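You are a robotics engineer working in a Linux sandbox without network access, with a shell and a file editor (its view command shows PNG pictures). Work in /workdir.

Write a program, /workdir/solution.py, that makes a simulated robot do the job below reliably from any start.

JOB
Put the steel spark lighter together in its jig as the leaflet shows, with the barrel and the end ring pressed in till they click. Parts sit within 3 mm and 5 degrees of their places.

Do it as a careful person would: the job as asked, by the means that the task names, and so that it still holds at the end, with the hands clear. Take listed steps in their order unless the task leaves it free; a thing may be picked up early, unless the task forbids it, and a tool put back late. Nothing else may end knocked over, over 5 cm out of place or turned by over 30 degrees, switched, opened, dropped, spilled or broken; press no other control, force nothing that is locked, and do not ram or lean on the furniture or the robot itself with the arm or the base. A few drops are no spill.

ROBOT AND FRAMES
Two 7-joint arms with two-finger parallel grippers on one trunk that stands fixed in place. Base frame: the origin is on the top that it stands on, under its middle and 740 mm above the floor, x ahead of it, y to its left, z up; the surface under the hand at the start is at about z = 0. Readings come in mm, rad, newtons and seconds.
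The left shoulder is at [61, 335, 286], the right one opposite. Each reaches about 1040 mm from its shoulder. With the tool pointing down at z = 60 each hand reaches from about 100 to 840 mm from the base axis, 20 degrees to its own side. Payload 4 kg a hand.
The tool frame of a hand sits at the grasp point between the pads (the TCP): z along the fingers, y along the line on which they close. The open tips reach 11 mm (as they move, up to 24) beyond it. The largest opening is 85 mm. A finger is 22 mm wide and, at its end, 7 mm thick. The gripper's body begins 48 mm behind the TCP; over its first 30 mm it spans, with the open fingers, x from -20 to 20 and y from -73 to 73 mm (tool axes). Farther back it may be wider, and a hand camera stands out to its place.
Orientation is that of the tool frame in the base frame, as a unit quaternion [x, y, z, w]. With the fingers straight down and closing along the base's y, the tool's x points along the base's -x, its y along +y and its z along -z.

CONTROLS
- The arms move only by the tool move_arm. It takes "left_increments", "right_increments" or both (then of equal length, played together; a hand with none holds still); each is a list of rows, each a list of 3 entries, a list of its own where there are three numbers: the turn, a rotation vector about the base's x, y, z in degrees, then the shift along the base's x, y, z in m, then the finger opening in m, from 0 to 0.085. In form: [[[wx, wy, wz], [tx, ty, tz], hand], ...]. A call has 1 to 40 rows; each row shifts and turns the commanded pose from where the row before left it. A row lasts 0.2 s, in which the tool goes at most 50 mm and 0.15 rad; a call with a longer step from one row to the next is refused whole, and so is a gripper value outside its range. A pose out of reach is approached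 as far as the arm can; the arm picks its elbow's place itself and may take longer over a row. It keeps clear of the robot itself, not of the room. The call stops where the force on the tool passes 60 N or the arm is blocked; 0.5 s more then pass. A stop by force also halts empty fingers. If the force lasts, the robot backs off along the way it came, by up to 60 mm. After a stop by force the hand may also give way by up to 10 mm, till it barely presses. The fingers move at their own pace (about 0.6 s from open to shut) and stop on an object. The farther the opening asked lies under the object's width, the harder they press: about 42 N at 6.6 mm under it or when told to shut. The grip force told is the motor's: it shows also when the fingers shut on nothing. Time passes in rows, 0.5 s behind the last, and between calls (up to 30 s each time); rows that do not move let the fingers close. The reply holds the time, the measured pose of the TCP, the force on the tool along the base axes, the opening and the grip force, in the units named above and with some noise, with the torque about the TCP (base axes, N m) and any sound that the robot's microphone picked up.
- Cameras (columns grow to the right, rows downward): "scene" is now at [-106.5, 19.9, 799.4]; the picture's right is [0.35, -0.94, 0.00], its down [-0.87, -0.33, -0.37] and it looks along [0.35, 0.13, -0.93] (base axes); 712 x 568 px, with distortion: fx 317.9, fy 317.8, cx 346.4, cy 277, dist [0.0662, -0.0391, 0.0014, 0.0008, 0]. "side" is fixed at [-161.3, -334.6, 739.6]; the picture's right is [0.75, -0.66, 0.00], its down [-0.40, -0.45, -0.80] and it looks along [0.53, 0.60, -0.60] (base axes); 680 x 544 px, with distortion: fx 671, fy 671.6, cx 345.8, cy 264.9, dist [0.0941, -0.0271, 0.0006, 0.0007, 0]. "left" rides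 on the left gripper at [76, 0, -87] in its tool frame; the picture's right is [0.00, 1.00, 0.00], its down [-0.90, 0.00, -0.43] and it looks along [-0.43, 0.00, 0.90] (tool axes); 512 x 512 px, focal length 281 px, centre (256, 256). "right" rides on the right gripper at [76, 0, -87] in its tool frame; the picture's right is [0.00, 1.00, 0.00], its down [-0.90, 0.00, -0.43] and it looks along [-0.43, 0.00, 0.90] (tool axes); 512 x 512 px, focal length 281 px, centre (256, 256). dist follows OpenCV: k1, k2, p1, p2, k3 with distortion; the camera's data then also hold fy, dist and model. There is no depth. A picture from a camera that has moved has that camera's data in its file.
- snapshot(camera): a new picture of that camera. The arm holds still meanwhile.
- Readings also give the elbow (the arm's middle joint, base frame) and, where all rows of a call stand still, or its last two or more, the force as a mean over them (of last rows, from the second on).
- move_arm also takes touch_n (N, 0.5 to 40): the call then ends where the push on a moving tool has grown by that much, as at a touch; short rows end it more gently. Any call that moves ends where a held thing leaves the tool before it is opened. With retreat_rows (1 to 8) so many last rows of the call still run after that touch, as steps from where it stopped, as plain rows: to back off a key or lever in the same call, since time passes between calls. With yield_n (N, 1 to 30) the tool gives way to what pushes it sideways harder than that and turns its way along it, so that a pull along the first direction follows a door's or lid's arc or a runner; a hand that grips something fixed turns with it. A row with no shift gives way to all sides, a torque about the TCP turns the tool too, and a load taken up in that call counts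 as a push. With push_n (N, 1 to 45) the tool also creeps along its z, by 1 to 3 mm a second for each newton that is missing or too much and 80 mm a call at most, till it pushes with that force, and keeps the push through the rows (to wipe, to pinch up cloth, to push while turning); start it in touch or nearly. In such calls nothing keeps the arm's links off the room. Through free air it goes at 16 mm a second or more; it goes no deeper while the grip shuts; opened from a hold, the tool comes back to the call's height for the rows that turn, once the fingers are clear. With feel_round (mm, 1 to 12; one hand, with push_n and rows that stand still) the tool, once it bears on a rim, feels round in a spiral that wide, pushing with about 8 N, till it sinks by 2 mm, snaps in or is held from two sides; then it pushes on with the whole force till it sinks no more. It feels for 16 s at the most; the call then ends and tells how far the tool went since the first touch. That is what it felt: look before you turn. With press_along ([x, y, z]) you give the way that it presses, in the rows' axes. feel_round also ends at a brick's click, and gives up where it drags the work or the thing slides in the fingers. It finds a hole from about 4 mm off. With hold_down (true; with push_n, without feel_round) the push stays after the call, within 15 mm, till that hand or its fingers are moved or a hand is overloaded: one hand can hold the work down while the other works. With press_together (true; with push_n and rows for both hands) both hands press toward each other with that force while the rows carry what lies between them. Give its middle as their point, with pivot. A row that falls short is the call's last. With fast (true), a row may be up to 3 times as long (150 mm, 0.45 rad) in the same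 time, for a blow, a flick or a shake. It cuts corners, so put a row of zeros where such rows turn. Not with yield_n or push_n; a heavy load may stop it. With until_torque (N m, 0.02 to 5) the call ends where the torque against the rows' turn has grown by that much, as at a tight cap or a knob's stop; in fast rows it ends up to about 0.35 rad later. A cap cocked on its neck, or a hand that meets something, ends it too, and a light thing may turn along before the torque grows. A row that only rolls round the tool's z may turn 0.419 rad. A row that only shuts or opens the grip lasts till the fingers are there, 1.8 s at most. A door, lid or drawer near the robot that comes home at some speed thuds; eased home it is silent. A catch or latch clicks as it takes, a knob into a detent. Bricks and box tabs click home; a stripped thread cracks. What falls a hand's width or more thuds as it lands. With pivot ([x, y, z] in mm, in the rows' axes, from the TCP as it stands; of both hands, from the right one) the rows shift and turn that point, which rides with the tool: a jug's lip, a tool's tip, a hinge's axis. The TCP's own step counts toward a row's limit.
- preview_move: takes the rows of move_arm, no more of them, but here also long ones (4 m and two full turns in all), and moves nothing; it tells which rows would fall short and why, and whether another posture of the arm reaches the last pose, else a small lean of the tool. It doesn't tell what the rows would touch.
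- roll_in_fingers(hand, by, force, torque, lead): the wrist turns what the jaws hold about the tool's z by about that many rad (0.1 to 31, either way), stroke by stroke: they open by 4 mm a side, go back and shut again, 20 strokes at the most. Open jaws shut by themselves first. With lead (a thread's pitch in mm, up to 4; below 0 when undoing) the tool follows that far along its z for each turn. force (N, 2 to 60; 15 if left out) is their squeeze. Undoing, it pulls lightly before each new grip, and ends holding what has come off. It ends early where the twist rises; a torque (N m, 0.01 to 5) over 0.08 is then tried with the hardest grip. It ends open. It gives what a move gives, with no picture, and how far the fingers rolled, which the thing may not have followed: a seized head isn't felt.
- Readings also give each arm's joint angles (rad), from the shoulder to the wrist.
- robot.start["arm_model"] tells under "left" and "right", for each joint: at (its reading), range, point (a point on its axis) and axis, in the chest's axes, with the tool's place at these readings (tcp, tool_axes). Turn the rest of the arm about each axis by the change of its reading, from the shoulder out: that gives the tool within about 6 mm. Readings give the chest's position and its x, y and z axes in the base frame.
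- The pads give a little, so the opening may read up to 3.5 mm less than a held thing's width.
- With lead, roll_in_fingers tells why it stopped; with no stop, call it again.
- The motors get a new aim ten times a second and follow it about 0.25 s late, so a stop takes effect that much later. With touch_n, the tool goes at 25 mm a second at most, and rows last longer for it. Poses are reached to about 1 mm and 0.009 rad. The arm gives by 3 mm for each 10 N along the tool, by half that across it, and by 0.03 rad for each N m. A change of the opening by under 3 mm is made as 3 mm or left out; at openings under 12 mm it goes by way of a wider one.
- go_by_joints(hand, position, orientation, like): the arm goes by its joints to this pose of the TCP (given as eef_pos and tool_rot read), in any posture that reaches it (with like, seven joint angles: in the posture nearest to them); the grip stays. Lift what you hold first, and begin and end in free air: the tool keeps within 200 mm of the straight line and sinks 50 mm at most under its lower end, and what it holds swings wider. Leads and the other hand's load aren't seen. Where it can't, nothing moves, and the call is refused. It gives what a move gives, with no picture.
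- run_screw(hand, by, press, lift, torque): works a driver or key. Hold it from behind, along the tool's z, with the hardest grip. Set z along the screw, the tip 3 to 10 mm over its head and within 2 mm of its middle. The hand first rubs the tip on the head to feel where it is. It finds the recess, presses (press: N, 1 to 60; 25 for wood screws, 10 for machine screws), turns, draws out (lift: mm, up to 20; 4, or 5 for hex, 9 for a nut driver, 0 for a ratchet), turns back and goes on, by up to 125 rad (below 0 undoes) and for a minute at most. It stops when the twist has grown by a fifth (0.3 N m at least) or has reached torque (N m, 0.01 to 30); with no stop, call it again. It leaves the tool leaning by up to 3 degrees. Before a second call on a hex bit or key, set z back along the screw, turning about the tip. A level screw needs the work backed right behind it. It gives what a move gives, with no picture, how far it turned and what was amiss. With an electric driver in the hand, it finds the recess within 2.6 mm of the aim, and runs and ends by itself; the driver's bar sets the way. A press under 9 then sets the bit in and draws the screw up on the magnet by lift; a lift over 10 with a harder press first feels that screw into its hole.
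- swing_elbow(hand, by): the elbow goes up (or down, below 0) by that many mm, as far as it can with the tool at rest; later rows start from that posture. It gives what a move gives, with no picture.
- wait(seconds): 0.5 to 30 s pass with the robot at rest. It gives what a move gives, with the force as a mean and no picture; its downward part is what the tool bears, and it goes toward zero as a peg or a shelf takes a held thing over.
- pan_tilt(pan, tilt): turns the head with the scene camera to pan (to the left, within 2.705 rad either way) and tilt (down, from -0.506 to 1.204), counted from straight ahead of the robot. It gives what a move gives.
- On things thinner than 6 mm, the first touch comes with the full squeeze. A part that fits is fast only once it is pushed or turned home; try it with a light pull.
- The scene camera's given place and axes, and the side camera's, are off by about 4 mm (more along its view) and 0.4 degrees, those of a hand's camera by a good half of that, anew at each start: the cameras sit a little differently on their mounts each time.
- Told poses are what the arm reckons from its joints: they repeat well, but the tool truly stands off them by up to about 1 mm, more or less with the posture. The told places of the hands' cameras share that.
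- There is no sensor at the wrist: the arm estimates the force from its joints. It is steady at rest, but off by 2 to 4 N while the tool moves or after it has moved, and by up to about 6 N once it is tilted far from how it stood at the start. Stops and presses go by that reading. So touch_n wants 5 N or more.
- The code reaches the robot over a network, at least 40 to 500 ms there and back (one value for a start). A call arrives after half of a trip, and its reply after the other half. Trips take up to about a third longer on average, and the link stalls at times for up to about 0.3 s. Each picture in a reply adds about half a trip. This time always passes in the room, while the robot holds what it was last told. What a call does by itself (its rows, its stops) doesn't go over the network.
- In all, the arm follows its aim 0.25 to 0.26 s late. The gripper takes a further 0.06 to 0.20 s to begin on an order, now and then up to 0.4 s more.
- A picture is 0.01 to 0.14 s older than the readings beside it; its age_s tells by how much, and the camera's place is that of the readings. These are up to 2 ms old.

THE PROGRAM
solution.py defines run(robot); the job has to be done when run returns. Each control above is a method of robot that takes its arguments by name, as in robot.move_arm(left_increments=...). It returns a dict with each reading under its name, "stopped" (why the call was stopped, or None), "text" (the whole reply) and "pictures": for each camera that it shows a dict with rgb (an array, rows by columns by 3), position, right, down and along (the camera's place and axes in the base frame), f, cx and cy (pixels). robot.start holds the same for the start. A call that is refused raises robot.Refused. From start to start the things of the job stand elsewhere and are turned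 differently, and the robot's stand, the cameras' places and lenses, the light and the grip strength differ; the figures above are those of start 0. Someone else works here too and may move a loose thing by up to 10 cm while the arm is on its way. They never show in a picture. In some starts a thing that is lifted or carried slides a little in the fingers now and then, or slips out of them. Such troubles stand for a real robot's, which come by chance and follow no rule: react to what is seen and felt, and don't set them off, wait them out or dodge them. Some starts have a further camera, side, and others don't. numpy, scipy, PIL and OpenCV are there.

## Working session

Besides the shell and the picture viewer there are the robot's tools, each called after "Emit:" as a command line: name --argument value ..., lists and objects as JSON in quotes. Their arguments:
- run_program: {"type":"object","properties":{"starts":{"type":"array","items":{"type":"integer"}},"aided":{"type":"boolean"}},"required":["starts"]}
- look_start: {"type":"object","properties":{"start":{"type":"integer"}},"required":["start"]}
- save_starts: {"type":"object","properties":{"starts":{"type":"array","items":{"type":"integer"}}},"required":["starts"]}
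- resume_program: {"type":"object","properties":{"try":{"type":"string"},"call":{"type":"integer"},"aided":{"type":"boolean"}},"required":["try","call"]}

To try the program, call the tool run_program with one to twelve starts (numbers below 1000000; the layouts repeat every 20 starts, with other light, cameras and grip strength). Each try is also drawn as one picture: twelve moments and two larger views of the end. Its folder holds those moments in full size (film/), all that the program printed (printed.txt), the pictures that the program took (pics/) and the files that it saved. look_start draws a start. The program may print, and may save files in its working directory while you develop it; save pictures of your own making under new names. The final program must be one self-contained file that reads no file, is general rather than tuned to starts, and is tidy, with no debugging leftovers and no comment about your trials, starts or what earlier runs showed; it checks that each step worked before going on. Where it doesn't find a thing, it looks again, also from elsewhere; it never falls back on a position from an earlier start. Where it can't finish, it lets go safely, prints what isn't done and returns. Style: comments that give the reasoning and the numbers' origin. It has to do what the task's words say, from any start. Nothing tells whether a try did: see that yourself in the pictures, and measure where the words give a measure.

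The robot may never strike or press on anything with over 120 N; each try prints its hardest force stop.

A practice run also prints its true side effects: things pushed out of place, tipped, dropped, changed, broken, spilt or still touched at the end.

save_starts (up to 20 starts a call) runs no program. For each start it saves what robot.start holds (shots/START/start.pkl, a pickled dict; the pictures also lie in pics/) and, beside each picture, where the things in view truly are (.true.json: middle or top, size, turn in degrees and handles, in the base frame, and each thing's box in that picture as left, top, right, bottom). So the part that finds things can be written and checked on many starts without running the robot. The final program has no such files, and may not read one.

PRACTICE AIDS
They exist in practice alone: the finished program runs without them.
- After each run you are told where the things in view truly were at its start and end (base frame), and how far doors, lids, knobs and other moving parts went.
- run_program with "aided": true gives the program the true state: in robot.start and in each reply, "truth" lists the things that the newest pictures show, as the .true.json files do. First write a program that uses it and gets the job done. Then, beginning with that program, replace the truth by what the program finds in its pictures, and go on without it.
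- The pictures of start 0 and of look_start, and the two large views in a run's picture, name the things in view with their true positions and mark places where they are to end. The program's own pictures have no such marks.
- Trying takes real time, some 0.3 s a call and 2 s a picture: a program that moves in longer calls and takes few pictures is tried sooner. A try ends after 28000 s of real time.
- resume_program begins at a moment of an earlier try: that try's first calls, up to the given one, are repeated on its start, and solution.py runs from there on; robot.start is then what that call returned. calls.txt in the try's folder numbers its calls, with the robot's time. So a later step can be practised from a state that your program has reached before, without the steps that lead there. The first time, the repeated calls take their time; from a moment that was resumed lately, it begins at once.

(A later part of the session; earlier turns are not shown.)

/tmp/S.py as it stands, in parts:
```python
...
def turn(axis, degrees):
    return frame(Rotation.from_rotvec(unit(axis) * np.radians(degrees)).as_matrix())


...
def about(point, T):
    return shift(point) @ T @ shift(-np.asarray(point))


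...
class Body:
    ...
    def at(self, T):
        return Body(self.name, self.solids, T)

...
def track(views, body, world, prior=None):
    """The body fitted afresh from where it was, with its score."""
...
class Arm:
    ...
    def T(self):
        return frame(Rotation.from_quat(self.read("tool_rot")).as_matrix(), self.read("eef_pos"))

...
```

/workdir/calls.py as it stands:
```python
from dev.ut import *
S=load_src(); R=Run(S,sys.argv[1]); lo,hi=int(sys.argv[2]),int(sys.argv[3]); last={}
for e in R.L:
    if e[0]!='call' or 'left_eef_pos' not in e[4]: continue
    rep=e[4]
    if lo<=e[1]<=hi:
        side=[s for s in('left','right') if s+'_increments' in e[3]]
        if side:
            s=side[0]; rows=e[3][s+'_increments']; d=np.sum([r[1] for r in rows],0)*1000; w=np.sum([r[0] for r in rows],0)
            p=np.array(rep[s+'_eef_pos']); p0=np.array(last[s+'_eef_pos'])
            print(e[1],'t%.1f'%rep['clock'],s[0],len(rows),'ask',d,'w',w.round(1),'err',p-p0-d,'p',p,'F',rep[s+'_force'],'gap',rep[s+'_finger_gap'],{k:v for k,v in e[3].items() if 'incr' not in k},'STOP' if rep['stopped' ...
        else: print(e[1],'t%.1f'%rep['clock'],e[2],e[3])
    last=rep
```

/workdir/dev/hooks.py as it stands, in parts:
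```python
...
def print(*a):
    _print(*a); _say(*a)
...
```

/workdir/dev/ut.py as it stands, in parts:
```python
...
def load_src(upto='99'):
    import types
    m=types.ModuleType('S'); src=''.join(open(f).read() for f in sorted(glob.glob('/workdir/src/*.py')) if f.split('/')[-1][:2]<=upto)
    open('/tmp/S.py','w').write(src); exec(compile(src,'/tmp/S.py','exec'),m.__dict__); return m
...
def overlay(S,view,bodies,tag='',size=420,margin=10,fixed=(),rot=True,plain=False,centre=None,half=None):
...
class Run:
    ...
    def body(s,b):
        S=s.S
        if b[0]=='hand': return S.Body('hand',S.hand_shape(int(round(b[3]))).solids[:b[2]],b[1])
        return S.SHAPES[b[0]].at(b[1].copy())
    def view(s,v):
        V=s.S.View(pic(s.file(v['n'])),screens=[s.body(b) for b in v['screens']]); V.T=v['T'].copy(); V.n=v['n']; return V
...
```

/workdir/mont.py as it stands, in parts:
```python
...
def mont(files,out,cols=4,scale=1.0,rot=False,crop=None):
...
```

Emit:
run_program --starts '[44,45]' --aided true

```text
start 44: the program ran to its end; ended at 832 s after 330 calls; force stops 0; side effects: sg crystal is still touched; picture: runs/046_start44/film.png
truly, at the start (base frame, mm): finger grip middle [376.0, 187.0, 23.0], turned -42.0 degrees; long electrode middle [368.0, 128.0, 54.0], turned -90.0 degrees; piezo crystal middle [229.0, 20.0, 20.0], turned -58.0 degrees; striker slug middle [441.0, -114.0, 7.0], turned 52.0 degrees; push plunger middle [381.0, -274.0, 37.0], turned 60.0 degrees; steel barrel middle [367.0, 68.0, 82.0], turned -90.0 degrees; end ring middle [259.0, -288.0, 17.0], turned -146.0 degrees; spark lighter leaflet middle [567.0, -14.0, 133.0], turned -90.0 degrees; upright jig middle [315.0, -30.0, 57.0], turned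 -90.0 degrees; spark lighter board middle [305.0, -30.0, 28.0], turned -90.0 degrees
truly, at the end (base frame, mm): finger grip middle [315.0, -31.0, 109.0], turned -90.0 degrees; long electrode middle [315.0, -30.0, 72.0], turned -129.0 degrees; piezo crystal middle [228.0, 20.0, 41.0], turned -60.0 degrees; striker slug middle [441.0, -114.0, 7.0], turned 52.0 degrees; push plunger middle [381.0, -274.0, 37.0], turned 60.0 degrees; steel barrel middle [315.0, -31.0, 96.0], turned -61.0 degrees; end ring middle [259.0, -288.0, 17.0], turned -146.0 degrees; upright jig middle [315.0, -30.0, 57.0], turned -90.0 degrees; spark lighter board middle [305.0, -30.0, 28.0], turned -90.0 degrees; spark lighter leaflet middle [567.0, -14.0, 133.0], turned -90.0 degrees
   #63 t=156 ['heard: thud', 'stopped in row 15 (left hand): the held thing left the tool; the commanded pose is now the measured one']
Setback with the grip: the grip slipped out of the fingers.
Setback with the grip: the fingers didn't close on the grip.
Setback with the grip: the fingers didn't close on the grip.
Setback with the grip: the fingers didn't close on the grip.
Traceback (most recent call last):
  File "solution.py", line 1956, in run
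    try: _run(R)
         ~~~~^^^
  File "solution.py", line 1917, in run
    job.work()
    ~~~~~~~~^^
  File "solution.py", line 1896, in work
    self.persist(self.put_in, name)
    ~~~~~~~~~~~~^^^^^^^^^^^^^^^^^^^
  File "solution.py", line 1887, in persist
    return action(name)
  File "solution.py", line 1720, in put_in
    arm = self.worker = next((arm for arm in self.arms if arm.load), None) or self.fetch(name)
                                                                              ~~~~~~~~~~^^^^^^
  File "solution.py", line 2016, in _ff
    for way in LAY[name]: _lay(job, name, way)
                          ~~~~^^^^^^^^^^^^^^^^
  File "solution.py", line 2010, in _lay
    try: job.set_down(arm, [way])
         ~~~~~~~~~~~~^^^^^^^^^^^^
  File "solution.py", line 1965, in g
    n = len(VIEWS); r = f(self, *a, **k); after(self, r, VIEWS[n:], *a, **k); return r
                        ~^^^^^^^^^^^^^^^
  File "solution.py", line 1587, in set_down
    name, T = arm.load.name, self.best_rest(arm, ways)
                             ~~~~~~~~~~~~~~^^^^^^^^^^^
  File "solution.py", line 2009, in <lambda>
    Job.best_rest = lambda j, a, w: next(free_puts(a, a.load, a.width, rests(a.load, spots, way), 40))[1]
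                                    ~~~~^^^^^^^^^^^^^^^^^^^^^^^^^^^^^^^^^^^^^^^^^^^^^^^^^^^^^^^^^^^^^^
StopIteration

END t=831 calls=330 cpu=135

start 45: the program ran to its end; ended at 1981 s after 997 calls; force stops 0; side effects: none; picture: runs/046_start45/film.png
truly, at the start (base frame, mm): finger grip middle [239.0, 2.0, 23.0], turned -89.0 degrees; long electrode middle [368.0, 178.0, 54.0], turned -90.0 degrees; piezo crystal middle [212.0, -56.0, 20.0], turned -30.0 degrees; striker slug middle [436.0, -208.0, 7.0], turned 137.0 degrees; push plunger middle [302.0, -152.0, 37.0], turned 121.0 degrees; steel barrel middle [367.0, 118.0, 82.0], turned -90.0 degrees; end ring middle [212.0, 64.0, 17.0], turned -114.0 degrees; spark lighter leaflet middle [544.0, 38.0, 133.0], turned -90.0 degrees; upright jig middle [315.0, 20.0, 57.0], turned -90.0 degrees; spark lighter board middle [305.0, 20.0, 28.0], turned -90.0 degrees
truly, at the end (base frame, mm): finger grip middle [315.0, 20.0, 109.0], turned -89.0 degrees; long electrode middle [315.0, 20.0, 72.0], turned -135.0 degrees; piezo crystal middle [315.0, 20.0, 124.0], turned 27.0 degrees; striker slug middle [315.0, 20.0, 140.0], turned -163.0 degrees; push plunger middle [315.0, 20.0, 173.0], turned 125.0 degrees; steel barrel middle [315.0, 20.0, 96.0], turned -75.0 degrees; end ring middle [269.0, -180.0, 17.0], turned -17.0 degrees
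   #243 t=518 ['heard: thud', 'stopped in row 7 (left hand): the held thing left the tool; the commanded pose is now the measured one']
Setback with the slug: the slug slipped out of the fingers.
   #396 t=854 ['heard: thud', 'stopped in row 28 (right hand): the held thing left the tool; the commanded pose is now the measured one']
Setback with the ring: the ring slipped out of the fingers.
Setback with the ring: the ring didn't go in.
Setback with the ring: the ring didn't go in.
Setback with the ring: the ring didn't go in.
Setback with the ring: the ring didn't go in.
Setback with the ring: the ring didn't go in.
Setback with the ring: the ring didn't go in.
Setback with the ring: the ring didn't go in.
Not done: the ring couldn't be put in its place. Not in the jig: ring.
END t=1981 calls=997 cpu=367
```

```bash
cd /workdir; export OMP_NUM_THREADS=1; grep -v " sight" runs/046_start44/trace.txt | cut -c1-130 | sed -n 2,32p; echo; grep -v " sight" runs/046_start45/trace.txt | cut -c1-130 | awk '/ring/ || f {f=1; print}' | head -32;  grep "inspect ring" runs/046_start45/trace.txt | tail -3
```

```text
#49 t114 inspect grip right [376. 188.  23.] tilt 0 e[-0.3  0.7  0.1]/0
#58 t139  pick left cost 7.2 lean 45 pitch 45 gap 64.9
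#63 t156    #63 t=156 ['heard: thud', 'stopped in row 15 (left hand): the held thing left the tool; the commanded pose is now the 
#63 t156 Setback with the grip: the grip slipped out of the fingers.
#73 t178 survey 2 missing []
#79 t192 inspect grip left [ 254. -141.   23.] tilt 180 e[ 1.2 -0.4  0.4]/180
#86 t219 Setback with the grip: the fingers didn't close on the grip.
#94 t239 survey 2 missing []
#101 t254 inspect grip left [ 228. -131.   23.] tilt 179 e[ 0.9 -0.1 -0.2]/180
#108 t282  pick left cost 1.1 lean 0 pitch 179 gap 23.5
#113 t307  set down left ['<lambda>'] F [ 1.2  0.7 -2.6]
#117 t313 inspect grip left [ 234. -129.   23.] tilt 179 e[1.1 0.2 0.3]/180
#125 t331 Setback with the grip: the fingers didn't close on the grip.
#134 t352 survey 2 missing []
#139 t365 inspect grip left [ 206. -139.   23.] tilt 180 e[0.8 0.4 0.2]/180
#147 t393 Setback with the grip: the fingers didn't close on the grip.
#156 t416 survey 2 missing []
#162 t430 inspect grip left [ 249. -211.   23.] tilt 180 e[1.2 0.5 0.3]/180
#170 t458  pick right cost 12.7 lean 45 pitch 135 gap 64.9
#180 t487  set down right ['lying'] F [ 0.7  0.2 -1.3]
#187 t500 inspect grip right [232. 173.  23.] tilt 90 e[-0.6  1.1  0.1]/90
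#194 t515  pick right cost 5.4 lean 1 pitch 90 gap 65.6
#200 t553  set down right ['lying'] F [ 1.8  1.1 -2.4]
#204 t558 inspect grip right [268. 172.  23.] tilt 89 e[-0.6  0.2  0. ]/90
#213 t582  pick left cost 8.6 lean 44 pitch 45 gap 65.6
#228 t616  gate ('jig', 92) True h 87.0 F [1.4 2.  4.9] looks 1
#241 t643 inspect barrel left [368.  68.  83.] tilt 0 e[0.5 0.4 0.9]/0
#247 t657  pick left cost 0.5 lean 0 pitch 0 gap 18.4
#264 t696  gate ('grip', 5) True h -70.4 F [-0.4  3.5  5. ] looks 1
#276 t716  press barrel ['heard: snap']
#282 t729 inspect electrode left [367. 128.  55.] tilt 1 e[ 0.5 -0.3  1.1]/0

#366 t779 inspect ring right [212.  65.  18.] tilt 0 e[0.  1.  0.5]/0
#372 t795  pick right cost 6.2 lean 45 pitch 45 gap 24.4
#381 t818  set down right ['<lambda>'] F [ 0.2  1.7 -1.9]
#381 t818 laid ring
#386 t827 inspect ring right [269. 167.  23.] tilt 90 e[-0.6  0.6  0.2]/90
#395 t848  pick right cost 6.0 lean 10 pitch 100 gap 24.4
#396 t854    #396 t=854 ['heard: thud', 'stopped in row 28 (right hand): the held thing left the tool; the commanded pose is now t
#396 t854 Setback with the ring: the ring slipped out of the fingers.
#403 t868 survey 2 missing []
#409 t880 inspect ring left [ 319. -187.   17.] tilt 0 e[0.8 0.  0.1]/180
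#415 t897  pick left cost 1.3 lean 0 pitch 0 gap 24.4
#428 t922  gate ('plunger', 168) True h 161.2 F [ 2.7 -0.1  2.8] looks 1
#435 t933  gate ('barrel', 142) False h 141.6 F [1.  0.5 0.3] looks 1
#442 t943  gate ('barrel', 142) False h 142.0 F [ 0.6 -0.2  1.7] looks 1
#452 t960  gate ('plunger', 168) True h 161.2 F [1.2 1.7 0.7] looks 1
#457 t967  gate ('barrel', 142) False h 141.3 F [1.1 1.1 2.2] looks 1
#462 t974  gate ('barrel', 142) False h 141.7 F [-0.2  1.8  1.4] looks 1
#475 t993  gate ('plunger', 168) True h 161.6 F [-0.1  1.6  0.5] looks 2
#480 t1000  gate ('barrel', 142) False h 142.1 F [0.6 1.4 2.2] looks 1
#486 t1009  gate ('barrel', 142) False h 142.8 F [1.2 0.2 1.6] looks 1
#487 t1012 Setback with the ring: the ring didn't go in.
#495 t1029 survey 2 missing []
#501 t1079  set down left ['lying', 'standing', '<lambda>'] F [ 1.5  0.4 -0.2]
#506 t1086 inspect ring left [ 270. -130.   18.] tilt 0 e[-0.2 -0.5  1.1]/180
#512 t1100  pick left cost 1.1 lean 0 pitch 0 gap 24.4
#523 t1122  gate ('plunger', 168) True h 161.5 F [ 0.4 -0.3  2. ] looks 1
#531 t1134  gate ('barrel', 142) False h 141.5 F [ 0.2 -0.3  0.7] looks 1
#536 t1142  gate ('barrel', 142) False h 141.6 F [1.  0.2 1. ] looks 1
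#550 t1162  gate ('plunger', 168) True h 161.4 F [1.4 0.3 1. ] looks 2
#558 t1174  gate ('barrel', 142) False h 141.8 F [ 2.1 -1.2  0.6] looks 1
#563 t1181  gate ('barrel', 142) False h 142.0 F [ 0.7 -1.7  1.5] looks 1
#576 t1200  gate ('plunger', 168) True h 161.3 F [ 1.2  0.5 -0.3] looks 2
#506 t1086 inspect ring left [ 270. -130.   18.] tilt 0 e[-0.2 -0.5  1.1]/180
#689 t1428 inspect ring left [339. -81.  18.] tilt 0 e[ 0.4 -0.8  1.4]/180
#865 t1737 inspect ring left [268. -79.  18.] tilt 0 e[-0.  -0.4  0.9]/180
```

```bash
cd /workdir; export OMP_NUM_THREADS=1; cat > t39.py <<'EOF'
"""ring: upright against upside down, in the close views"""
from dev.ut import *
S=load_src(); ims=[]
for d in sorted(sum((glob.glob('runs/'+p) for p in sys.argv[1:]),[])):
    try: R=Run(S,d)
    except Exception: continue
    if '043_start48' in d: continue
    for e in R.L:
        if e[0]=='scene' and e[1]=='inspect ring' and len(e)>6 and 'ring' in e[6]:
            W={b[0]:R.body(b) for b in e[4]}; V=[R.view(v) for v in e[3]]; b=W['ring']
            f=b.at(b.T@S.about((0,0,6),S.turn(S.X,180)))
            (s0,b0),(s1,b1)=S.track(V,b,W),S.track(V,f,W)
            print(d[5:],e[2],'true %d'%e[6]['ring']['tilt'],'as found (%.0f) %.2f'%(b0.tilt,s0),'flipped %.2f'%s1,'diff %.2f'%(s0-s1))
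            if len(ims)<18 and (e[6]['ring']['tilt']>170 and len(ims)<12 or len(ims)>=12 and b.tilt<5):
                ims+=[overlay(S,V[0],[b0],'%s %d'%(d[5:],e[2]),200,margin=6,plain=True),overlay(S,V[0],[b0],'',200,margin=6),overlay(S,V[0],[b1],'flipped',200,margin=6)]
mont(ims,'a.png',6)
EOF
python t39.py '046_start45'; cp a.png b.png; python t39.py '02[7-9]*' '03*' '042*' '045*' | awk '{printf "%s/%s:%s ", $4,$8,$NF}'; echo; python calls.py 046_start44 84 86 | cut -c1-150; python calls.py 046_start44 123 125 | cut -c1-150;  python calls.py 046_start44 145 147 | cut -c1-150; python calls.py 046_start44 167 170 | cut -c1-150
```

```text
046_start45 366 true 0 as found (0) 1.70 flipped 1.42 diff 0.28
046_start45 386 true 90 as found (90) 1.40 flipped 1.29 diff 0.11
046_start45 409 true 180 as found (0) 1.29 flipped 1.31 diff -0.02
046_start45 506 true 180 as found (0) 1.35 flipped 1.32 diff 0.03
046_start45 689 true 180 as found (0) 1.32 flipped 1.35 diff -0.03
046_start45 865 true 180 as found (0) 1.36 flipped 1.31 diff 0.05
0/1.57:0.22 36/1.20:0.12 0/0.82:0.13 0/1.75:0.25 0/1.57:0.25 0/1.63:0.25 0/1.66:0.26 0/1.68:0.26 0/1.57:0.26 36/1.56:0.17 36/1.26:0.15 0/1.68:0.26 0/1.45:0.23 0/1.72:0.28 0/1.59:0.26 0/1.55:0.26 0/1.58:0.24 0/1.53:0.27 0/1.61:0.25 36/1.36:0.18 0/1.64:0.25 
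84 t213.8 r 5 ask [ -1.45   0.58 -15.79] w [ 0. -0.  0.] err [-0.15 -0.48  0.59] p [ 263.4 -144.8   56.5] F [0.2, -0.2, 0.5] gap 79.9 {} 
85 t216.7 r 11 ask [  0.03   0.01 -23.88] w [ 0. -0.  0.] err [ 0.17 -0.11  0.28] p [ 263.6 -144.9   32.9] F [-0.4, 1.1, -0.6] gap 79.9 {'touch_n': 7}
86 t218.8 r 3 ask [0. 0. 0.] w [0. 0. 0.] err [ 1.3 -0.9  2.9] p [ 264.9 -145.8   35.8] F [2.6, -1.4, 8.8] gap 11.2 {} 
123 t326.2 l 6 ask [ -0.84   0.24 -15.99] w [ 0. -0.  0.] err [ 0.04 -0.44  0.29] p [ 242.9 -125.9   56.9] F [0.7, 2.2, 3.0] gap 79.9 {} 
124 t329.1 l 11 ask [ -0.03   0.11 -22.48] w [ 0.  0. -0.] err [ 0.03  0.49 -0.42] p [ 242.9 -125.3   34. ] F [0.9, 1.8, 1.6] gap 79.9 {'touch_n': 7} 
125 t331.4 l 3 ask [0. 0. 0.] w [0. 0. 0.] err [ 0.7 -0.8  2.6] p [ 243.6 -126.1   36.6] F [2.0, 2.3, 5.5] gap 11.2 {} 
145 t387.9 r 6 ask [ -1.13   0.27 -15.99] w [ 0. -0.  0.] err [-0.27  0.23  0.09] p [ 202.6 -126.9   56.4] F [1.3, -0.5, -0.2] gap 79.9 {} 
146 t390.8 r 11 ask [  0.06  -0.05 -23.81] w [ 0. -0.  0.] err [0.64 0.15 0.91] p [ 203.3 -126.8   33.5] F [-0.4, -0.1, -2.2] gap 79.9 {'touch_n': 7} 
147 t393.1 r 3 ask [0. 0. 0.] w [0. 0. 0.] err [-2.8  1.3  2.2] p [ 200.5 -125.5   35.7] F [-4.6, 1.6, 7.1] gap 0.0 {} 
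167 t451.7 r 6 ask [ -1.15   0.37 -16.04] w [ 0.  0. -0.] err [ 0.45 -0.37 -0.26] p [ 259.4 -212.6   56.6] F [0.7, -1.6, -0.1] gap 79.9 {} 
168 t454.6 r 11 ask [ -0.03   0.03 -23.87] w [0. 0. 0.] err [-0.57  0.37  0.47] p [ 258.8 -212.2   33.2] F [0.8, -1.1, 0.5] gap 79.9 {'touch_n': 7} 
169 t456.3 r 3 ask [0. 0. 0.] w [0. 0. 0.] err [0.1 0.  0.1] p [ 258.9 -212.2   33.3] F [0.8, -1.2, 0.7] gap 64.9 {} 
170 t458.4 r 7 ask [ 0.  0. 20.] w [0. 0. 0.] err [ 0.2 -0.1 -0.3] p [ 259.1 -212.3   53. ] F [0.2, -0.9, -3.1] gap 64.9 {} Traceback (most recent call last):
  File "/workdir/t39.py", line 16, in <module>
    mont(ims,'a.png',6)
    ~~~~^^^^^^^^^^^^^^^
  File "/workdir/mont.py", line 11, in mont
    h=max(i.shape[0] for i in ims);w=max(i.shape[1] for i in ims)
ValueError: max() iterable argument is empty
```

View /workdir/b.png

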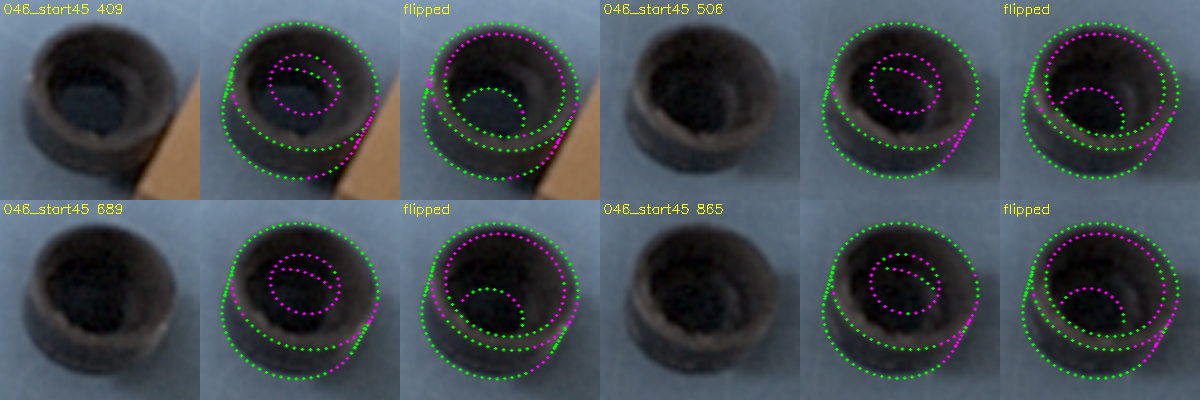

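```bash
cd /workdir; ls; wc -l src/*.py; cat mk.sh; ls runs | tail -8
```

```text
__pycache__
a.png
b.png
calls.py
dev
m_side.png
m_side2.png
mk.sh
mont.py
pics
pics.py
runs
sc.py
shots
solution.py
src
start0
t1.py
t10.py
t11.py
t12.py
t13.py
t14.py
t15.py
t16.py
t17.py
t18.py
t19.py
t2.py
t20.py
t21.py
t22.py
t23.py
t24.py
t25.py
t26.py
t27.py
t28.py
t29.py
t3.py
t30.py
t31.py
t32.py
t33.py
t34.py
t35.py
t36.py
t37.py
t38.py
t39.py
t4.py
t5.py
t6.py
t7.py
t8.py
t9.py
tab.py
  226 src/10_geometry.py
   71 src/20_shapes.py
  227 src/30_fit.py
  214 src/35_find.py
  302 src/40_arms.py
  247 src/50_grasp.py
  634 src/60_job.py
 1921 total
#!/bin/sh
# mk.sh [verbosity] [extra hooks]: dev build
V=${1:-1}; [ $# -gt 0 ] && shift
cat src/*.py dev/rec.py dev/hooks.py "$@" | sed "s/^VERB = 1/VERB = $V/" > solution.py && python -m py_compile solution.py
041_start217
042_start213
043_start42
043_start48
044_start42
045_start42
046_start44
046_start45
```

```bash
cd /workdir; cat src/60_job.py
```

```text
# --------------------------------------------------------------------------
# The job
# --------------------------------------------------------------------------

# The leaflet's steps in their order. Heights are those of the part's foot over
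# the foot of `base`, and follow from the parts' sizes:
#   seat     where it ends
#   mouth    where it would first meet what is already in the jig
#   gates    (thing, height) wherever it enters a close fit
#   let_go   where the fingers can open, and `lowest` where they open at the latest
Step = collections.namedtuple("Step", "base seat mouth gates let_go lowest")
STEPS = {
    "grip": Step("jig", 86, 92, [("jig", 92)], 87, 86),
    "barrel": Step("grip", -72, 24, [("grip", 5)], -67, -72),
    "electrode": Step("barrel", 4, 142, [("barrel", 142), ("barrel", 66)], 64, 56),
    "crystal": Step("barrel", 90, 142, [("barrel", 142)], 137, 131),
    "slug": Step("barrel", 108, 142, [("barrel", 142)], 138, 134),
    "plunger": Step("barrel", 122, 142, [("barrel", 142)], 127, 123),
    "ring": Step("barrel", 134, 177, [("plunger", 168), ("barrel", 142)], 137, 134),
}
# How far (degrees) each can lean in its seat.
PLAY = {"jig": 0.1, "grip": 0.4, "barrel": 0.3, "plunger": 1.5, "ring": 2}
# These vanish in the barrel. Seen from above, the bore's share of yellow tells which one lies
# on top: 0.07 for the electrode's brass core, 0.8 for the crystal, none for the slug.
HIDDEN = {"electrode": (0.015, 0.12), "crystal": (0.2, 1), "slug": (0, 0.015)}
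# These are pressed home with the fingertips: their gap (the ring's leaves the plunger free),
# how far the part stands proud if nothing pushes it, the force, and whether it clicks.
# A snap fit takes 45 N at the most; the plunger only drags in the bore, with about 9 N.
Press = collections.namedtuple("Press", "gap proud force clicks")
PRESSED = {"barrel": Press(0, 2, 45, True), "plunger": Press(0, 18, 25, False), "ring": Press(14, 2, 45, True)}
# Survey points over the board (x, and y to the hand's own side); each new try takes the next.
SURVEYS = [(85, 150), (30, 260), (100, 50)]
# A part that is where the fit has it shows 0.45 to 0.7 of its edges.
SUPPORTED = 0.3


class Job:
    def __init__(self, robot):
        self.robot, self.readings = robot, dict(robot.start, sounds=[])
        self.world = {name: SHAPES[name].at(np.eye(4)) for name in ("table", "robot")}
        self.arms = left, right = [Arm(robot, side, self.readings, self.world) for side in ("left", "right")]
        left.other, right.other = right, left
        self.placed = []         # the parts that are in the jig
        self.worker = left       # the arm that put the last one in
        self.taken = None        # the last part taken, as it lay
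        self.tried = []          # the grasps used in the present step

    # ---- Looking round

    def prepare(self):
        """Find the board, the leaflet and the jig, and learn how the hand cameras truly sit."""
        for arm in self.arms:
            # At the height of its home a hand is over the leaflet, the tallest thing on the table, and under the shelf.
            arm.rise(arm.home[2, 3] - arm.T[2, 3], 30)
        for arm in self.arms:
            arm.park()
        self.world["board"] = self.glimpse_board()
        for attempt in range(len(SURVEYS)):
            views = self.overview(attempt)
            if self.find_furniture(views) and all(map(self.calibrate, self.arms, views)):
                for arm, view in zip(self.arms, views):
                    view.T = view.told @ arm.mount
                self.find_furniture(views, calibrated=True)
                return
        raise Setback("the board, the leaflet and the jig weren't all found")

    def glimpse_board(self):
        board = find_board([View(self.robot.start["pictures"]["scene"])])
        for pan in (0, 0.4, -0.4):
            if board is None:
                self.robot.pan_tilt(pan=pan, tilt=1.15)
                board = find_board([View(self.robot.snapshot(camera="scene")["pictures"]["scene"])])
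        if board is None:
            raise Setback("the board wasn't found")
        return board

    def overview(self, attempt):
        """One picture from each hand, 430 mm up, which together show the board and all round it."""
        x, y = SURVEYS[attempt % len(SURVEYS)]
        views = []
        # A hand that holds a part goes first, so that it needn't make way and carry the part off the board.
        for arm in sorted(self.arms, key=lambda arm: arm.load is None):
            T = stance(self.world["board"].foot + (x, y * arm.sign, 0), 430, 0, 90)
            if arm.sign * (T - arm.other.T)[1, 3] < 280:
                arm.other.park()
            arm.opening = 0 if arm.load else 85
            arm.travel(T)
            views.append(arm.look())
        return views

    def find_furniture(self, views, calibrated=False):
        world = self.world
        board = find_board(views) or world["board"]
        leaflet = find_leaflet(views, board)
        if leaflet is None:
            return False
        flat = looseness((5, 5, 0.1), (0.01, 0.01, 1))
        camera = looseness(0.5, 0.1) if calibrated else looseness((2, 2, 3), 0.3)
        fit(views, [(board, flat), (leaflet, flat)], [([view], camera) for view in views], width=8)
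        world.update(board=board, leaflet=leaflet, wall=SHAPES["wall"].at(leaflet.T))
        world.update({name: SHAPES[name].at(board.T @ shift(place)) for name, place in RACKED.items()})
        return calibrated or self.find(views, "jig")

    def calibrate(self, arm, overview):
        """Fit the camera's mount to pictures of the jig from three sides, where its errors show differently."""
        arm.other.park()
        jig, views = self.upright("jig"), [overview]
        overview.T = overview.told @ arm.mount
        for side in (-1, 0, 1):
            arm.travel(stance(jig.foot + 50 * Z, 250, heading(jig.foot - arm.shoulder) + 110 * side, 68, aside=33 * side))
            views.append(arm.look())
        fit(views, [(jig, looseness((5, 5, 0.1), 0.05))], [(views, looseness((2, 2, 3), 0.3))], width=8)
        if min(Trace(view, jig, [], 2).support() for view in views) < SUPPORTED:
            return False
        arm.mount, self.world["jig"] = inv(overview.told) @ overview.T, jig
        return True

    def loose(self):
        held = [arm.load.name for arm in self.arms if arm.load]
        return [name for name in STEPS if name not in self.placed + held]

    def find(self, views, name, avoid=()):
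        """Bring the thing up to date: where it was, else anywhere. It is forgotten if it isn't seen."""
        old = self.world.pop(name, None)
        score, body = track(views, old, self.world) if old else (0, None)
        if score < (FOUND if name in RACKED else LIKELY):
            score, body = max((score, body), search(views, name, self.world, avoid=avoid), key=lambda found: found[0])
        if score <= FOUND and name == "plunger" and "slug" in self.placed:
            score, body = perched(views, name, self.world)
        if score > FOUND:
            self.world[name] = body
        return score > FOUND

    def survey(self, needed=(), avoid=()):
        """Find the jig and the loose parts; look from elsewhere while a needed one is missing.

        `avoid` lists places at which the needed parts are known not to be.
        """
        # Big things first: each one that is found explains its own patch of colour.
        names = ["jig"] + sorted(self.loose(), key=lambda name: -np.ptp(SHAPES[name].corners, axis=0).max())
        jig = self.world["jig"]
        for attempt in range(len(SURVEYS)):
            views = self.overview(attempt)
            names = [name for name in names if not self.find(views, name, avoid if name in needed else ())]
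            if not set(names) & {"jig", *needed}:
                break
        moved = (self.world.setdefault("jig", jig).foot - jig.foot) * (1, 1, 0)
        for name in set(self.placed) - set(HIDDEN):
            self.world[name].T = shift(moved) @ self.world[name].T

    def inspect(self, name):
        """Measure the part from near by. Returns the arm that looked, or None if the part isn't found."""
        mistaken = []
        for attempt in range(4):
            if attempt or name not in self.world:
                self.survey([name], mistaken)
            if name not in self.world:
                break
            old = self.world[name]
            arm, poses = close_views(self.arms, old)
            arm.other.park()
            arm.opening, views = 85, []
            for T in poses:
                arm.travel(T)
                views.append(arm.look())
            score, body = track(views, old, self.world)
            if score < (FOUND if name in RACKED else SURE):
                score, body = max((score, body), search(views, name, self.world, old.middle), key=lambda found: found[0])
            if score > FOUND:
                self.world[name] = body
                if attempt or self.neighbours_stayed(views, body):
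                    return arm
            else:
                # From afar a shadow can pass for a black part; it mustn't do so twice.
                mistaken.append(self.world.pop(name).middle)
        return None

    def neighbours_stayed(self, views, body):
        """Check those parts that are near enough to have been put in the fingers' way."""
        for name in set(self.loose()) & set(self.world) - {body.name}:
            old = self.world[name]
            screens = [b for b in self.world.values() if b.name not in (name, "board", "table")]
            clear = [view for view in views if view.sees(old.corners, screens + view.screens).all()]
            if clear and np.linalg.norm((old.middle - body.middle)[:2]) < 170:
                if track(clear, old, self.world)[0] < FOUND - 0.2:
                    return False
        return True

    # ---- Places in the jig

    def level(self, name):
        """The height from which the part's step is counted."""
        return self.world[STEPS[name].base].foot[2]

    def height(self, body):
        return body.foot[2] - self.level(body.name)

    def upright(self, name):
        """The jig or a part in it, righted and at its proper height."""
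        body = self.world[name]
        T = about(body.middle, swing(body.axis, Z)) @ body.T
        T[2, 3] = ground(self.world, body.foot, name) if name == "jig" else self.level(name) + STEPS[name].seat
        return body.at(T)

    def opening(self, thing):
        """Where the thing takes the next part: at its top, but the grip at the hole in its floor."""
        return self.world[thing].foot if thing == "grip" else self.world[thing].top

    def seat(self, name, height, spin=0):
        """The part's pose at that height over its place; the grip's wings lie along the board."""
        x, y, _ = self.opening(STEPS[name].base)
        return shift(x, y, self.level(name) + height) @ turn(Z, heading(self.world["board"].T[:3, 1]) + spin)

    def seats(self, name):
        return [self.seat(name, STEPS[name].let_go, spin) for spin in ((0, 180) if name == "grip" else ROUND)]

    def wing_error(self, grip):
        return wrap(heading(grip.T[:3, 0]) - heading(self.world["board"].T[:3, 1]), 180)

    # ---- Taking a part

    def next_grasps(self, arms, body):
        """(grasp or None, way to rest) for each way to go on with the part, the better ways first.

        The first has no rest: its grasp both takes the part as it lies and puts it in.
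        """
        step, spots = STEPS[body.name], free_spots(self.world, body.name)
        yield choose_grasp(arms, body, HANDLES[body.name], frames(body), lambda load: self.seats(body.name),
                           step.mouth + HOVER - step.let_go, self.tried), None
        for handles, poses, way in ways_to_move(body):
            yield choose_grasp(arms, body, handles, poses, lambda load: rests(load, spots, way), 40, self.tried), way

    def fetch(self, name):
        """Take the part with a grasp that can put it in; where there is none, first set it down better."""
        for _ in range(4):
            arm = self.inspect(name)
            if not arm:
                raise Setback(f"the {name} wasn't found")
            for grasp, way in self.next_grasps([arm, arm.other], self.world[name]):
                if grasp:
                    break
            else:
                raise Setback(f"no grasp reaches the {name}")
            self.pick(grasp)
            if not way:
                return grasp.arm
            self.set_down(grasp.arm, [way])
        raise Setback(f"the {name} doesn't yet lie so that it can be put in")

    def pick(self, grasp):
        arm, body = grasp.arm, self.world[grasp.load.name]
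        self.tried.append(grasp)
        arm.other.park()
        arm.opening = grasp.opening
        height = hover_height(body, grasp.T, grasp.opening)
        arm.travel(shift(0, 0, height) @ grasp.T)
        # One more look: the part may have been moved, and this arm has errors of its own.
        score, seen = track([arm.look()], body, self.world, looseness((2, 2, 0.3), (0.5, 0.5, 3)))
        if score < FOUND - 0.1 or np.linalg.norm(seen.middle - body.middle) > 5:
            raise Setback(f"the {body.name} is no longer where it was")
        goal = shift((seen.middle - body.middle) * (1, 1, 0)) @ grasp.T
        arm.slide(shift(0, 0, height - HOVER + 4) @ goal, 8)
        if not arm.slide(goal, 3, touch_n=7) and arm.T[2, 3] > goal[2, 3] + 2:
            raise Setback(f"the fingers met something over the {body.name}")
        arm.set_fingers(0)
        arm.handle = grasp.handle
        if not arm.holds():
            raise Setback(f"the fingers didn't close on the {body.name}")
        # The pads have centred the part; along them it is where the hand happened to stop.
        arm.load = body.at(shift((inv(arm.T) @ goal)[:3, 3] * (1, 0, 1)) @ grasp.load.T)
        self.taken = self.world.pop(body.name)
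        if not self.wedged(body):
            # The rack's holes are 45 mm deep.
            arm.rise(60 if body.name in RACKED else 20, 6)

    def wedged(self, body):
        """Whether it is the plunger with its foot in the barrel. It sticks there, so lifting it would lift the lighter."""
        return body.name == "plunger" and np.linalg.norm((body.foot - self.opening("barrel"))[:2]) < 10 and self.height(body) < 145

    def best_rest(self, arm, ways):
        """The tool pose that sets the held part on the board where it is easiest to go on with it."""
        load, spots = arm.load, free_spots(self.world, arm.load.name)
        puts = itertools.chain(*(free_puts(arm, load, arm.width, rests(load, spots, way), 40) for way in ways))
        puts = [(cost, T, load.at(T @ load.T)) for cost, T in itertools.islice(puts, 45)]
        if not puts:
            raise Setback(f"there is no place to set the {load.name} down")
        # A grasp that is only just in reach may be gone when the part lies a millimetre
< truncated lines 290-343 >
...eld] if arm.load else []), width=6)
        if arm.load:
            # The pads leave a part free to slide along them and to swing about their line.
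            held, pads = arm.held, pad_frame(arm.T, arm.held)
            prior = looseness(*(((3, 0.8, 3), (0.7, 2, 4)) if first else ((0.8, 0.6, 1.5), (0.2, 0.3, 1))), pads)
            sought.append((rehold(views, held, pads, list(self.world.values()), prior) if first else held, prior))
        bodies = [body for body, _ in known + sought]
        supports = fit(views, known + sought, cameras, fixed, width=4 if first or fresh else 3)
        if arm.load:
            arm.load = arm.load.at(inv(arm.T) @ bodies[-1].T)
        return {body.name: support for body, support in zip(bodies, supports)}

    def aligned(self, arm, thing, height):
        """The tool pose that holds the part upright at that height, in line with the thing's opening."""
        held = arm.held
        righted = swing(held.axis, Z)
        if held.name == "grip":
            righted = turn(Z, -self.wing_error(held.at(righted @ held.T))) @ righted
        return shift(*self.opening(thing)[:2], self.level(held.name) + height) @ righted @ shift(-held.foot) @ arm.T

    def carry_over(self, arm):
        """Bring the held part over the jig, and the other hand beside it."""
        name = arm.load.name
        step = STEPS[name]
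        lift = step.mouth + HOVER - step.let_go
        # The other hand watches most easily from 65 degrees to its own side of straight ahead.
        easy = turn(Z, 65 * arm.other.sign)[:3, 0]
        puts = cheapest((cost + blindness(arm.load, T, easy), T)
                        for cost, T in free_puts(arm, arm.load, arm.width, self.seats(name), lift))
        aim, ways = self.world[step.base].top, [[T, shift(0, 0, lift) @ T] for _, T in puts]
        poses = next((poses for poses in ways if next(side_views(arm.other, aim, poses), None) is not None), None)
        if not poses:
            raise Setback(f"the {name} can't be put in as it is held")
        arm.other.park()
        arm.travel(poses[-1])
        self.watch(arm, aim, poses)

    def insert(self, arm):
        """Lower the held part into its place, by sight and by touch."""
        name = arm.load.name
        step = STEPS[name]
        for _ in range(3):
            supports = self.sight(arm, first=True)
            if min(supports[name], supports[step.base]) < SUPPORTED:
                raise Setback(f"the {name} or the {step.base} doesn't show where it should")
            arm.slide(self.aligned(arm, step.gates[0][0], step.mouth + 8), 5, touch_n=6)
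            if all(any(self.pass_gate(arm, *gate) for _ in range(2)) for gate in step.gates):
                return
            arm.rise(step.mouth + HOVER - self.height(arm.held), 6)
        raise Setback(f"the {name} didn't go in")

    def pass_gate(self, arm, thing, gate):
        """Line the part up just over a close fit and lower it through. False if it doesn't get in."""
        name = arm.load.name
        step = STEPS[name]
        for _ in range(3):
            if abs(self.height(arm.held) - gate - 7) > 2.5:
                arm.slide(self.aligned(arm, thing, gate + 7), 4, touch_n=7)
            self.sight(arm)
            here = self.aligned(arm, thing, gate + 7)
            if np.linalg.norm((here - arm.T)[:2, 3]) < 1.5:
                break
            arm.slide(here, 2, touch_n=7)
        near = self.aligned(arm, thing, gate + 1.5)
        arm.slide(near, 2, touch_n=6)
        if self.height(arm.held) > gate + 3:
            return False
        arm.settle(near, apply(inv(near), self.opening(thing)), 0.45)
        if (thing, gate) != step.gates[-1]:
            arm.slide(self.aligned(arm, thing, gate - 7), 1.2, touch_n=6)
            return self.height(arm.held) < gate - 4
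        # As deep as the fingertips allow, so that the part has little way to fall.
        poses = [self.aligned(arm, thing, height) for height in np.arange(step.let_go, step.lowest - 0.1, -0.5)]
        free = np.cumprod(clearances(poses, hand_points(arm.width), self.world.values(), 1) >= 0)
        goal, through = poses[max(0, free.sum() - 1)], self.aligned(arm, thing, gate - 4)
        # Rows of 1.2 mm keep a touch under 10 N, less than makes a part slide in the fingers.
        legs = [(through, 1.2), (shift(0, 0, 6) @ goal, 3)] if through[2, 3] > goal[2, 3] + 10 else []
        all(arm.slide(T, mm, touch_n=18 if name == "plunger" else 6) for T, mm in legs + [(goal, 1.2)])
        if name == "plunger":
            # It drags in the bore. Once it is in it stays in, since drawing it back would lift the lighter.
            self.sight(arm, first=True)
            return self.height(arm.held) < gate - 2
        if self.height(arm.held) > step.let_go + 1.8:
            return False
        # A short part can tip over the rim without any force to speak of.
        return name not in HIDDEN or (self.sight(arm)[name] > SUPPORTED
                                      and np.linalg.norm((arm.held.top - self.opening(thing))[:2]) < 2.5)

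    def put_in(self, name):
        """One step of the leaflet, up to the check that the part is where it should be."""
        arm = self.worker = next((arm for arm in self.arms if arm.load), None) or self.fetch(name)
        self.readings["sounds"].clear()
        if self.wedged(arm.held):
            done = self.right_up(arm, name)
        else:
            self.carry_over(arm)
            done = (self.drop_in if name in HIDDEN else self.set_in)(arm, name)
        if not done:
            raise Setback(f"the {name} didn't end in its place")
        self.placed.append(name)

    def right_up(self, arm, name):
        """Turn a wedged part upright about its foot, and push it on. True if it is then seen to sit there."""
        height = self.height(arm.held)
        arm.slide(self.aligned(arm, "barrel", height), 2)
        arm.slide(self.aligned(arm, "barrel", min(height, STEPS[name].let_go)), 1.2, touch_n=18)
        self.world[name] = self.let_go(arm)
        self.watch(arm, self.opening("barrel"), [arm.T])
        return self.sits(arm, name, PRESSED[name].proud + 2.5)

    def set_in(self, arm, name):
        """Put in a part that stays in sight. True if it is seen to sit there."""
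        proud = PRESSED[name].proud if name in PRESSED else 0
        try:
            self.insert(arm)
            height = self.height(arm.held)
        except Slip:
            # What slips out over its hole may well fall into it.
            height = STEPS[name].seat + proud
        self.let_go(arm)
        self.world[name] = SHAPES[name].at(self.seat(name, height))
        return self.sits(arm, name, proud + 2.5)

    def drop_in(self, arm, name):
        """Let a part fall into the barrel. True if it is neither felt over the mouth nor seen elsewhere."""
        step = STEPS[name]
        for _ in range(3):
            with contextlib.suppress(Slip):
                self.insert(arm)
            # Pinch again just over the rim: a part that hangs there stops the fingers and is held anew.
            load, T = arm.load, self.aligned(arm, "barrel", step.let_go + 1)
            arm.load = None
            arm.set_fingers(arm.width + 12)
            arm.slide(T, 3, touch_n=6)
            arm.set_fingers(arm.width - 4)
            if arm.read("finger_gap") < arm.width - 2:
                arm.rise(HOVER + 10, 8)
                # A part that is nowhere round the jig is in the barrel, even if the light doesn't show it there.
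                return self.shows_in_barrel(arm, name) or not self.inspect(name)
            arm.set_fingers(0)
            arm.load = load
            arm.rise(step.mouth + HOVER - step.let_go, 6)
        return False

    def sits(self, arm, name, within):
        """Whether the pictures show the part upright and that near (mm) to its height.

        The plunger's lean is left out: the bore and the ring's hole keep it under 4 degrees.
        """
        support, body = self.sight(arm, fresh=name)[name], self.world[name]
        return (support > SUPPORTED and abs(self.height(body) - STEPS[name].seat) < within
                and (name == "plunger" or body.tilt < 4) and (name != "grip" or abs(self.wing_error(body)) < 2.5))

    def shows_in_barrel(self, arm, name):
        """Look straight down the bore, from as near as the fingertips allow."""
        arm.other.park()
        arm.opening, barrel = 85, self.world["barrel"]
        arm.travel(easiest(arm, [stance(barrel.top, 135, azimuth, 90) for azimuth in ROUND], 85, arm.obstacles()))
        view = arm.look()
        bore = view.cover([Body("bore", [rod(7, (-1, 0))], shift(barrel.top))])
        return HIDDEN[name][0] <= cv2.mean(view.colours["yellow"], bore)[0] <= HIDDEN[name][1]

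    # ---- Pressing a part home, and setting the wings right

    def stand_by(self, name, gap):
        """Have the working hand wait upright over the part, with the other one watching.

        Returns the tool pose with the fingertips on the part, and how far over that they are clear of the plunger.
        """
        arm = self.worker
        rise = self.world["plunger" if name == "ring" else name].top[2] - self.world[name].top[2] + 8
        obstacles = [b for b in arm.obstacles(name, arm.other.home) if b.name != "plunger"]
        touching = shift(self.world[name].top + fingertip(gap) * Z)
        T = easiest(arm, [touching @ turn(Z, spin) @ DOWN for spin in ROUND], gap, obstacles)
        waiting = shift(0, 0, rise + HOVER) @ T
        if np.linalg.norm(turn_vector(arm.T, T)) > 0.15 or np.linalg.norm((arm.T - waiting)[:3, 3]) > 40:
            arm.other.park()
            arm.opening = 36
            arm.travel(waiting)
            self.watch(arm, self.world[name].top, [T, waiting])
            if not self.sits(arm, name, PRESSED[name].proud + 2.5):
                raise Setback(f"the {name} doesn't show in its place")
        return frame(T[:3, :3], self.world[name].top + fingertip(gap) * Z), rise

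    def press_home(self, name):
        """Press the part down with the fingertips, and check its height and its click."""
        arm, (gap, _, force, clicks) = self.worker, PRESSED[name]
        T, rise = self.stand_by(name, gap)
        arm.opening = gap
        arm.slide(shift(0, 0, rise) @ T, 6, rest=2)
        arm.slide(shift(0, 0, 4) @ T, 3, touch_n=6)
        if arm.T[2, 3] < T[2, 3] + 6:
            arm.slide(shift(0, 0, -6) @ T, 1.2, touch_n=6)
            arm.play([], rest=12, push_n=force)
            if clicks and not self.heard_click():
                # The force may read 4 N high; 4 mm more add 7 N, which keeps under the arm's stop at 60 N.
                arm.rise(-4, 1)
            # The fingertips tell the part's height to half a millimetre.
            self.world[name].T = shift(0, 0, (arm.T - T)[2, 3]) @ self.world[name].T
        # After a push the aim lies up to 30 mm deep.
        arm.rise(30, 6)
        arm.opening = 36
        arm.slide(shift(0, 0, rise + HOVER) @ T, 8)
        if not self.sits(arm, name, 2.5) or clicks and not self.heard_click():
            raise Setback(f"the {name} isn't home after pressing")

    def heard_click(self):
        return any("snap" in sound or "click" in sound for sound in self.readings["sounds"])

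    def straighten(self, name):
        """The lighter turns freely in its jig. If the wings have come off their line, turn it back by its ring."""
        arm, (T, rise) = self.worker, self.stand_by("ring", 25)
        if self.sight(arm, fresh=name)[name] < SUPPORTED:
            raise Setback(f"the {name} doesn't show in its place")
        error = self.wing_error(self.world[name])
        if abs(error) > 2:
            hold = shift(0, 0, -9) @ T
            arm.slide(shift(0, 0, rise) @ T, 8)
            arm.slide(hold, 3, touch_n=7)
            arm.set_fingers(0)
            arm.slide(hold @ turn(Z, error), rest=2)
            arm.set_fingers(36)
            arm.rise(rise + HOVER + 9, 8)
            self.world[name].T = self.world[name].T @ turn(Z, -error)
            if not self.sits(arm, name, 2.5):
                raise Setback("the wings are still off their line")

    # ---- The whole job

    def get_clear(self):
        """Lift both hands out of the work, and let go of what is pinched but not held."""
        for arm in self.arms:
            if arm.load and not arm.holds():
                # Its old place is the first at which it will be sought.
                arm.load, self.world[self.taken.name] = None, self.taken
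            if arm.opening == 0 and not arm.load:
                arm.set_fingers(min(arm.gap + 12, 85))
        for arm in self.arms:
            # The longest part needs the hand at 300 mm to be clear of the jig; far out the arm can't get as high.
            lifts = [z for z in range(0, int(300 - arm.T[2, 3]), 10) if arm.strain(shift(0, 0, z) @ arm.T) < 1.1]
            arm.rise(max(lifts, default=0), 12)

    def unload(self):
        for arm in self.arms:
            if arm.load:
                self.set_down(arm, [way for _, _, way in ways_to_move(self.taken)])

    def persist(self, action, name):
        """Try a step up to eight times, each from a fresh survey. A hold that has failed twice is given up."""
        self.tried = []
        for attempt in range(8):
            try:
                if attempt:
                    self.get_clear()
                    self.survey()
                if attempt % 2 == 0:
                    self.unload()
                return action(name)
            except (Setback, self.robot.Refused) as setback:
                print(f"Setback with the {name}: {setback}.")
        raise Setback(f"the {name} couldn't be put in its place")

    def work(self):
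        self.prepare()
        self.survey(self.loose())
        for name in STEPS:
            self.persist(self.put_in, name)
            if name in PRESSED:
                self.persist(self.press_home, name)
        self.persist(self.straighten, "grip")
        # The plunger rests on the hidden parts, so its height vouches for them.
        amiss = [name for name in STEPS if name not in HIDDEN and not self.sits(self.worker, name, 3)]
        if amiss:
            raise Setback(f"the last pictures don't show the {' and the '.join(amiss)} in place")

    def finish(self):
        """Put down what is still held, and take the hands away."""
        for action in [self.get_clear, self.unload, self.get_clear] + [arm.park for arm in self.arms]:
            try:
                action()
            except (Setback, self.robot.Refused) as setback:
                print(f"While clearing away: {setback}.")


def run(robot):
    job = Job(robot)
    try:
        job.work()
        print("The lighter is put together, and the barrel and the ring have clicked.")
    except (Setback, robot.Refused) as setback:
        print(f"Not done: {setback}. Not in the jig: {', '.join(n for n in STEPS if n not in job.placed) or 'nothing'}.")
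    job.finish()
```

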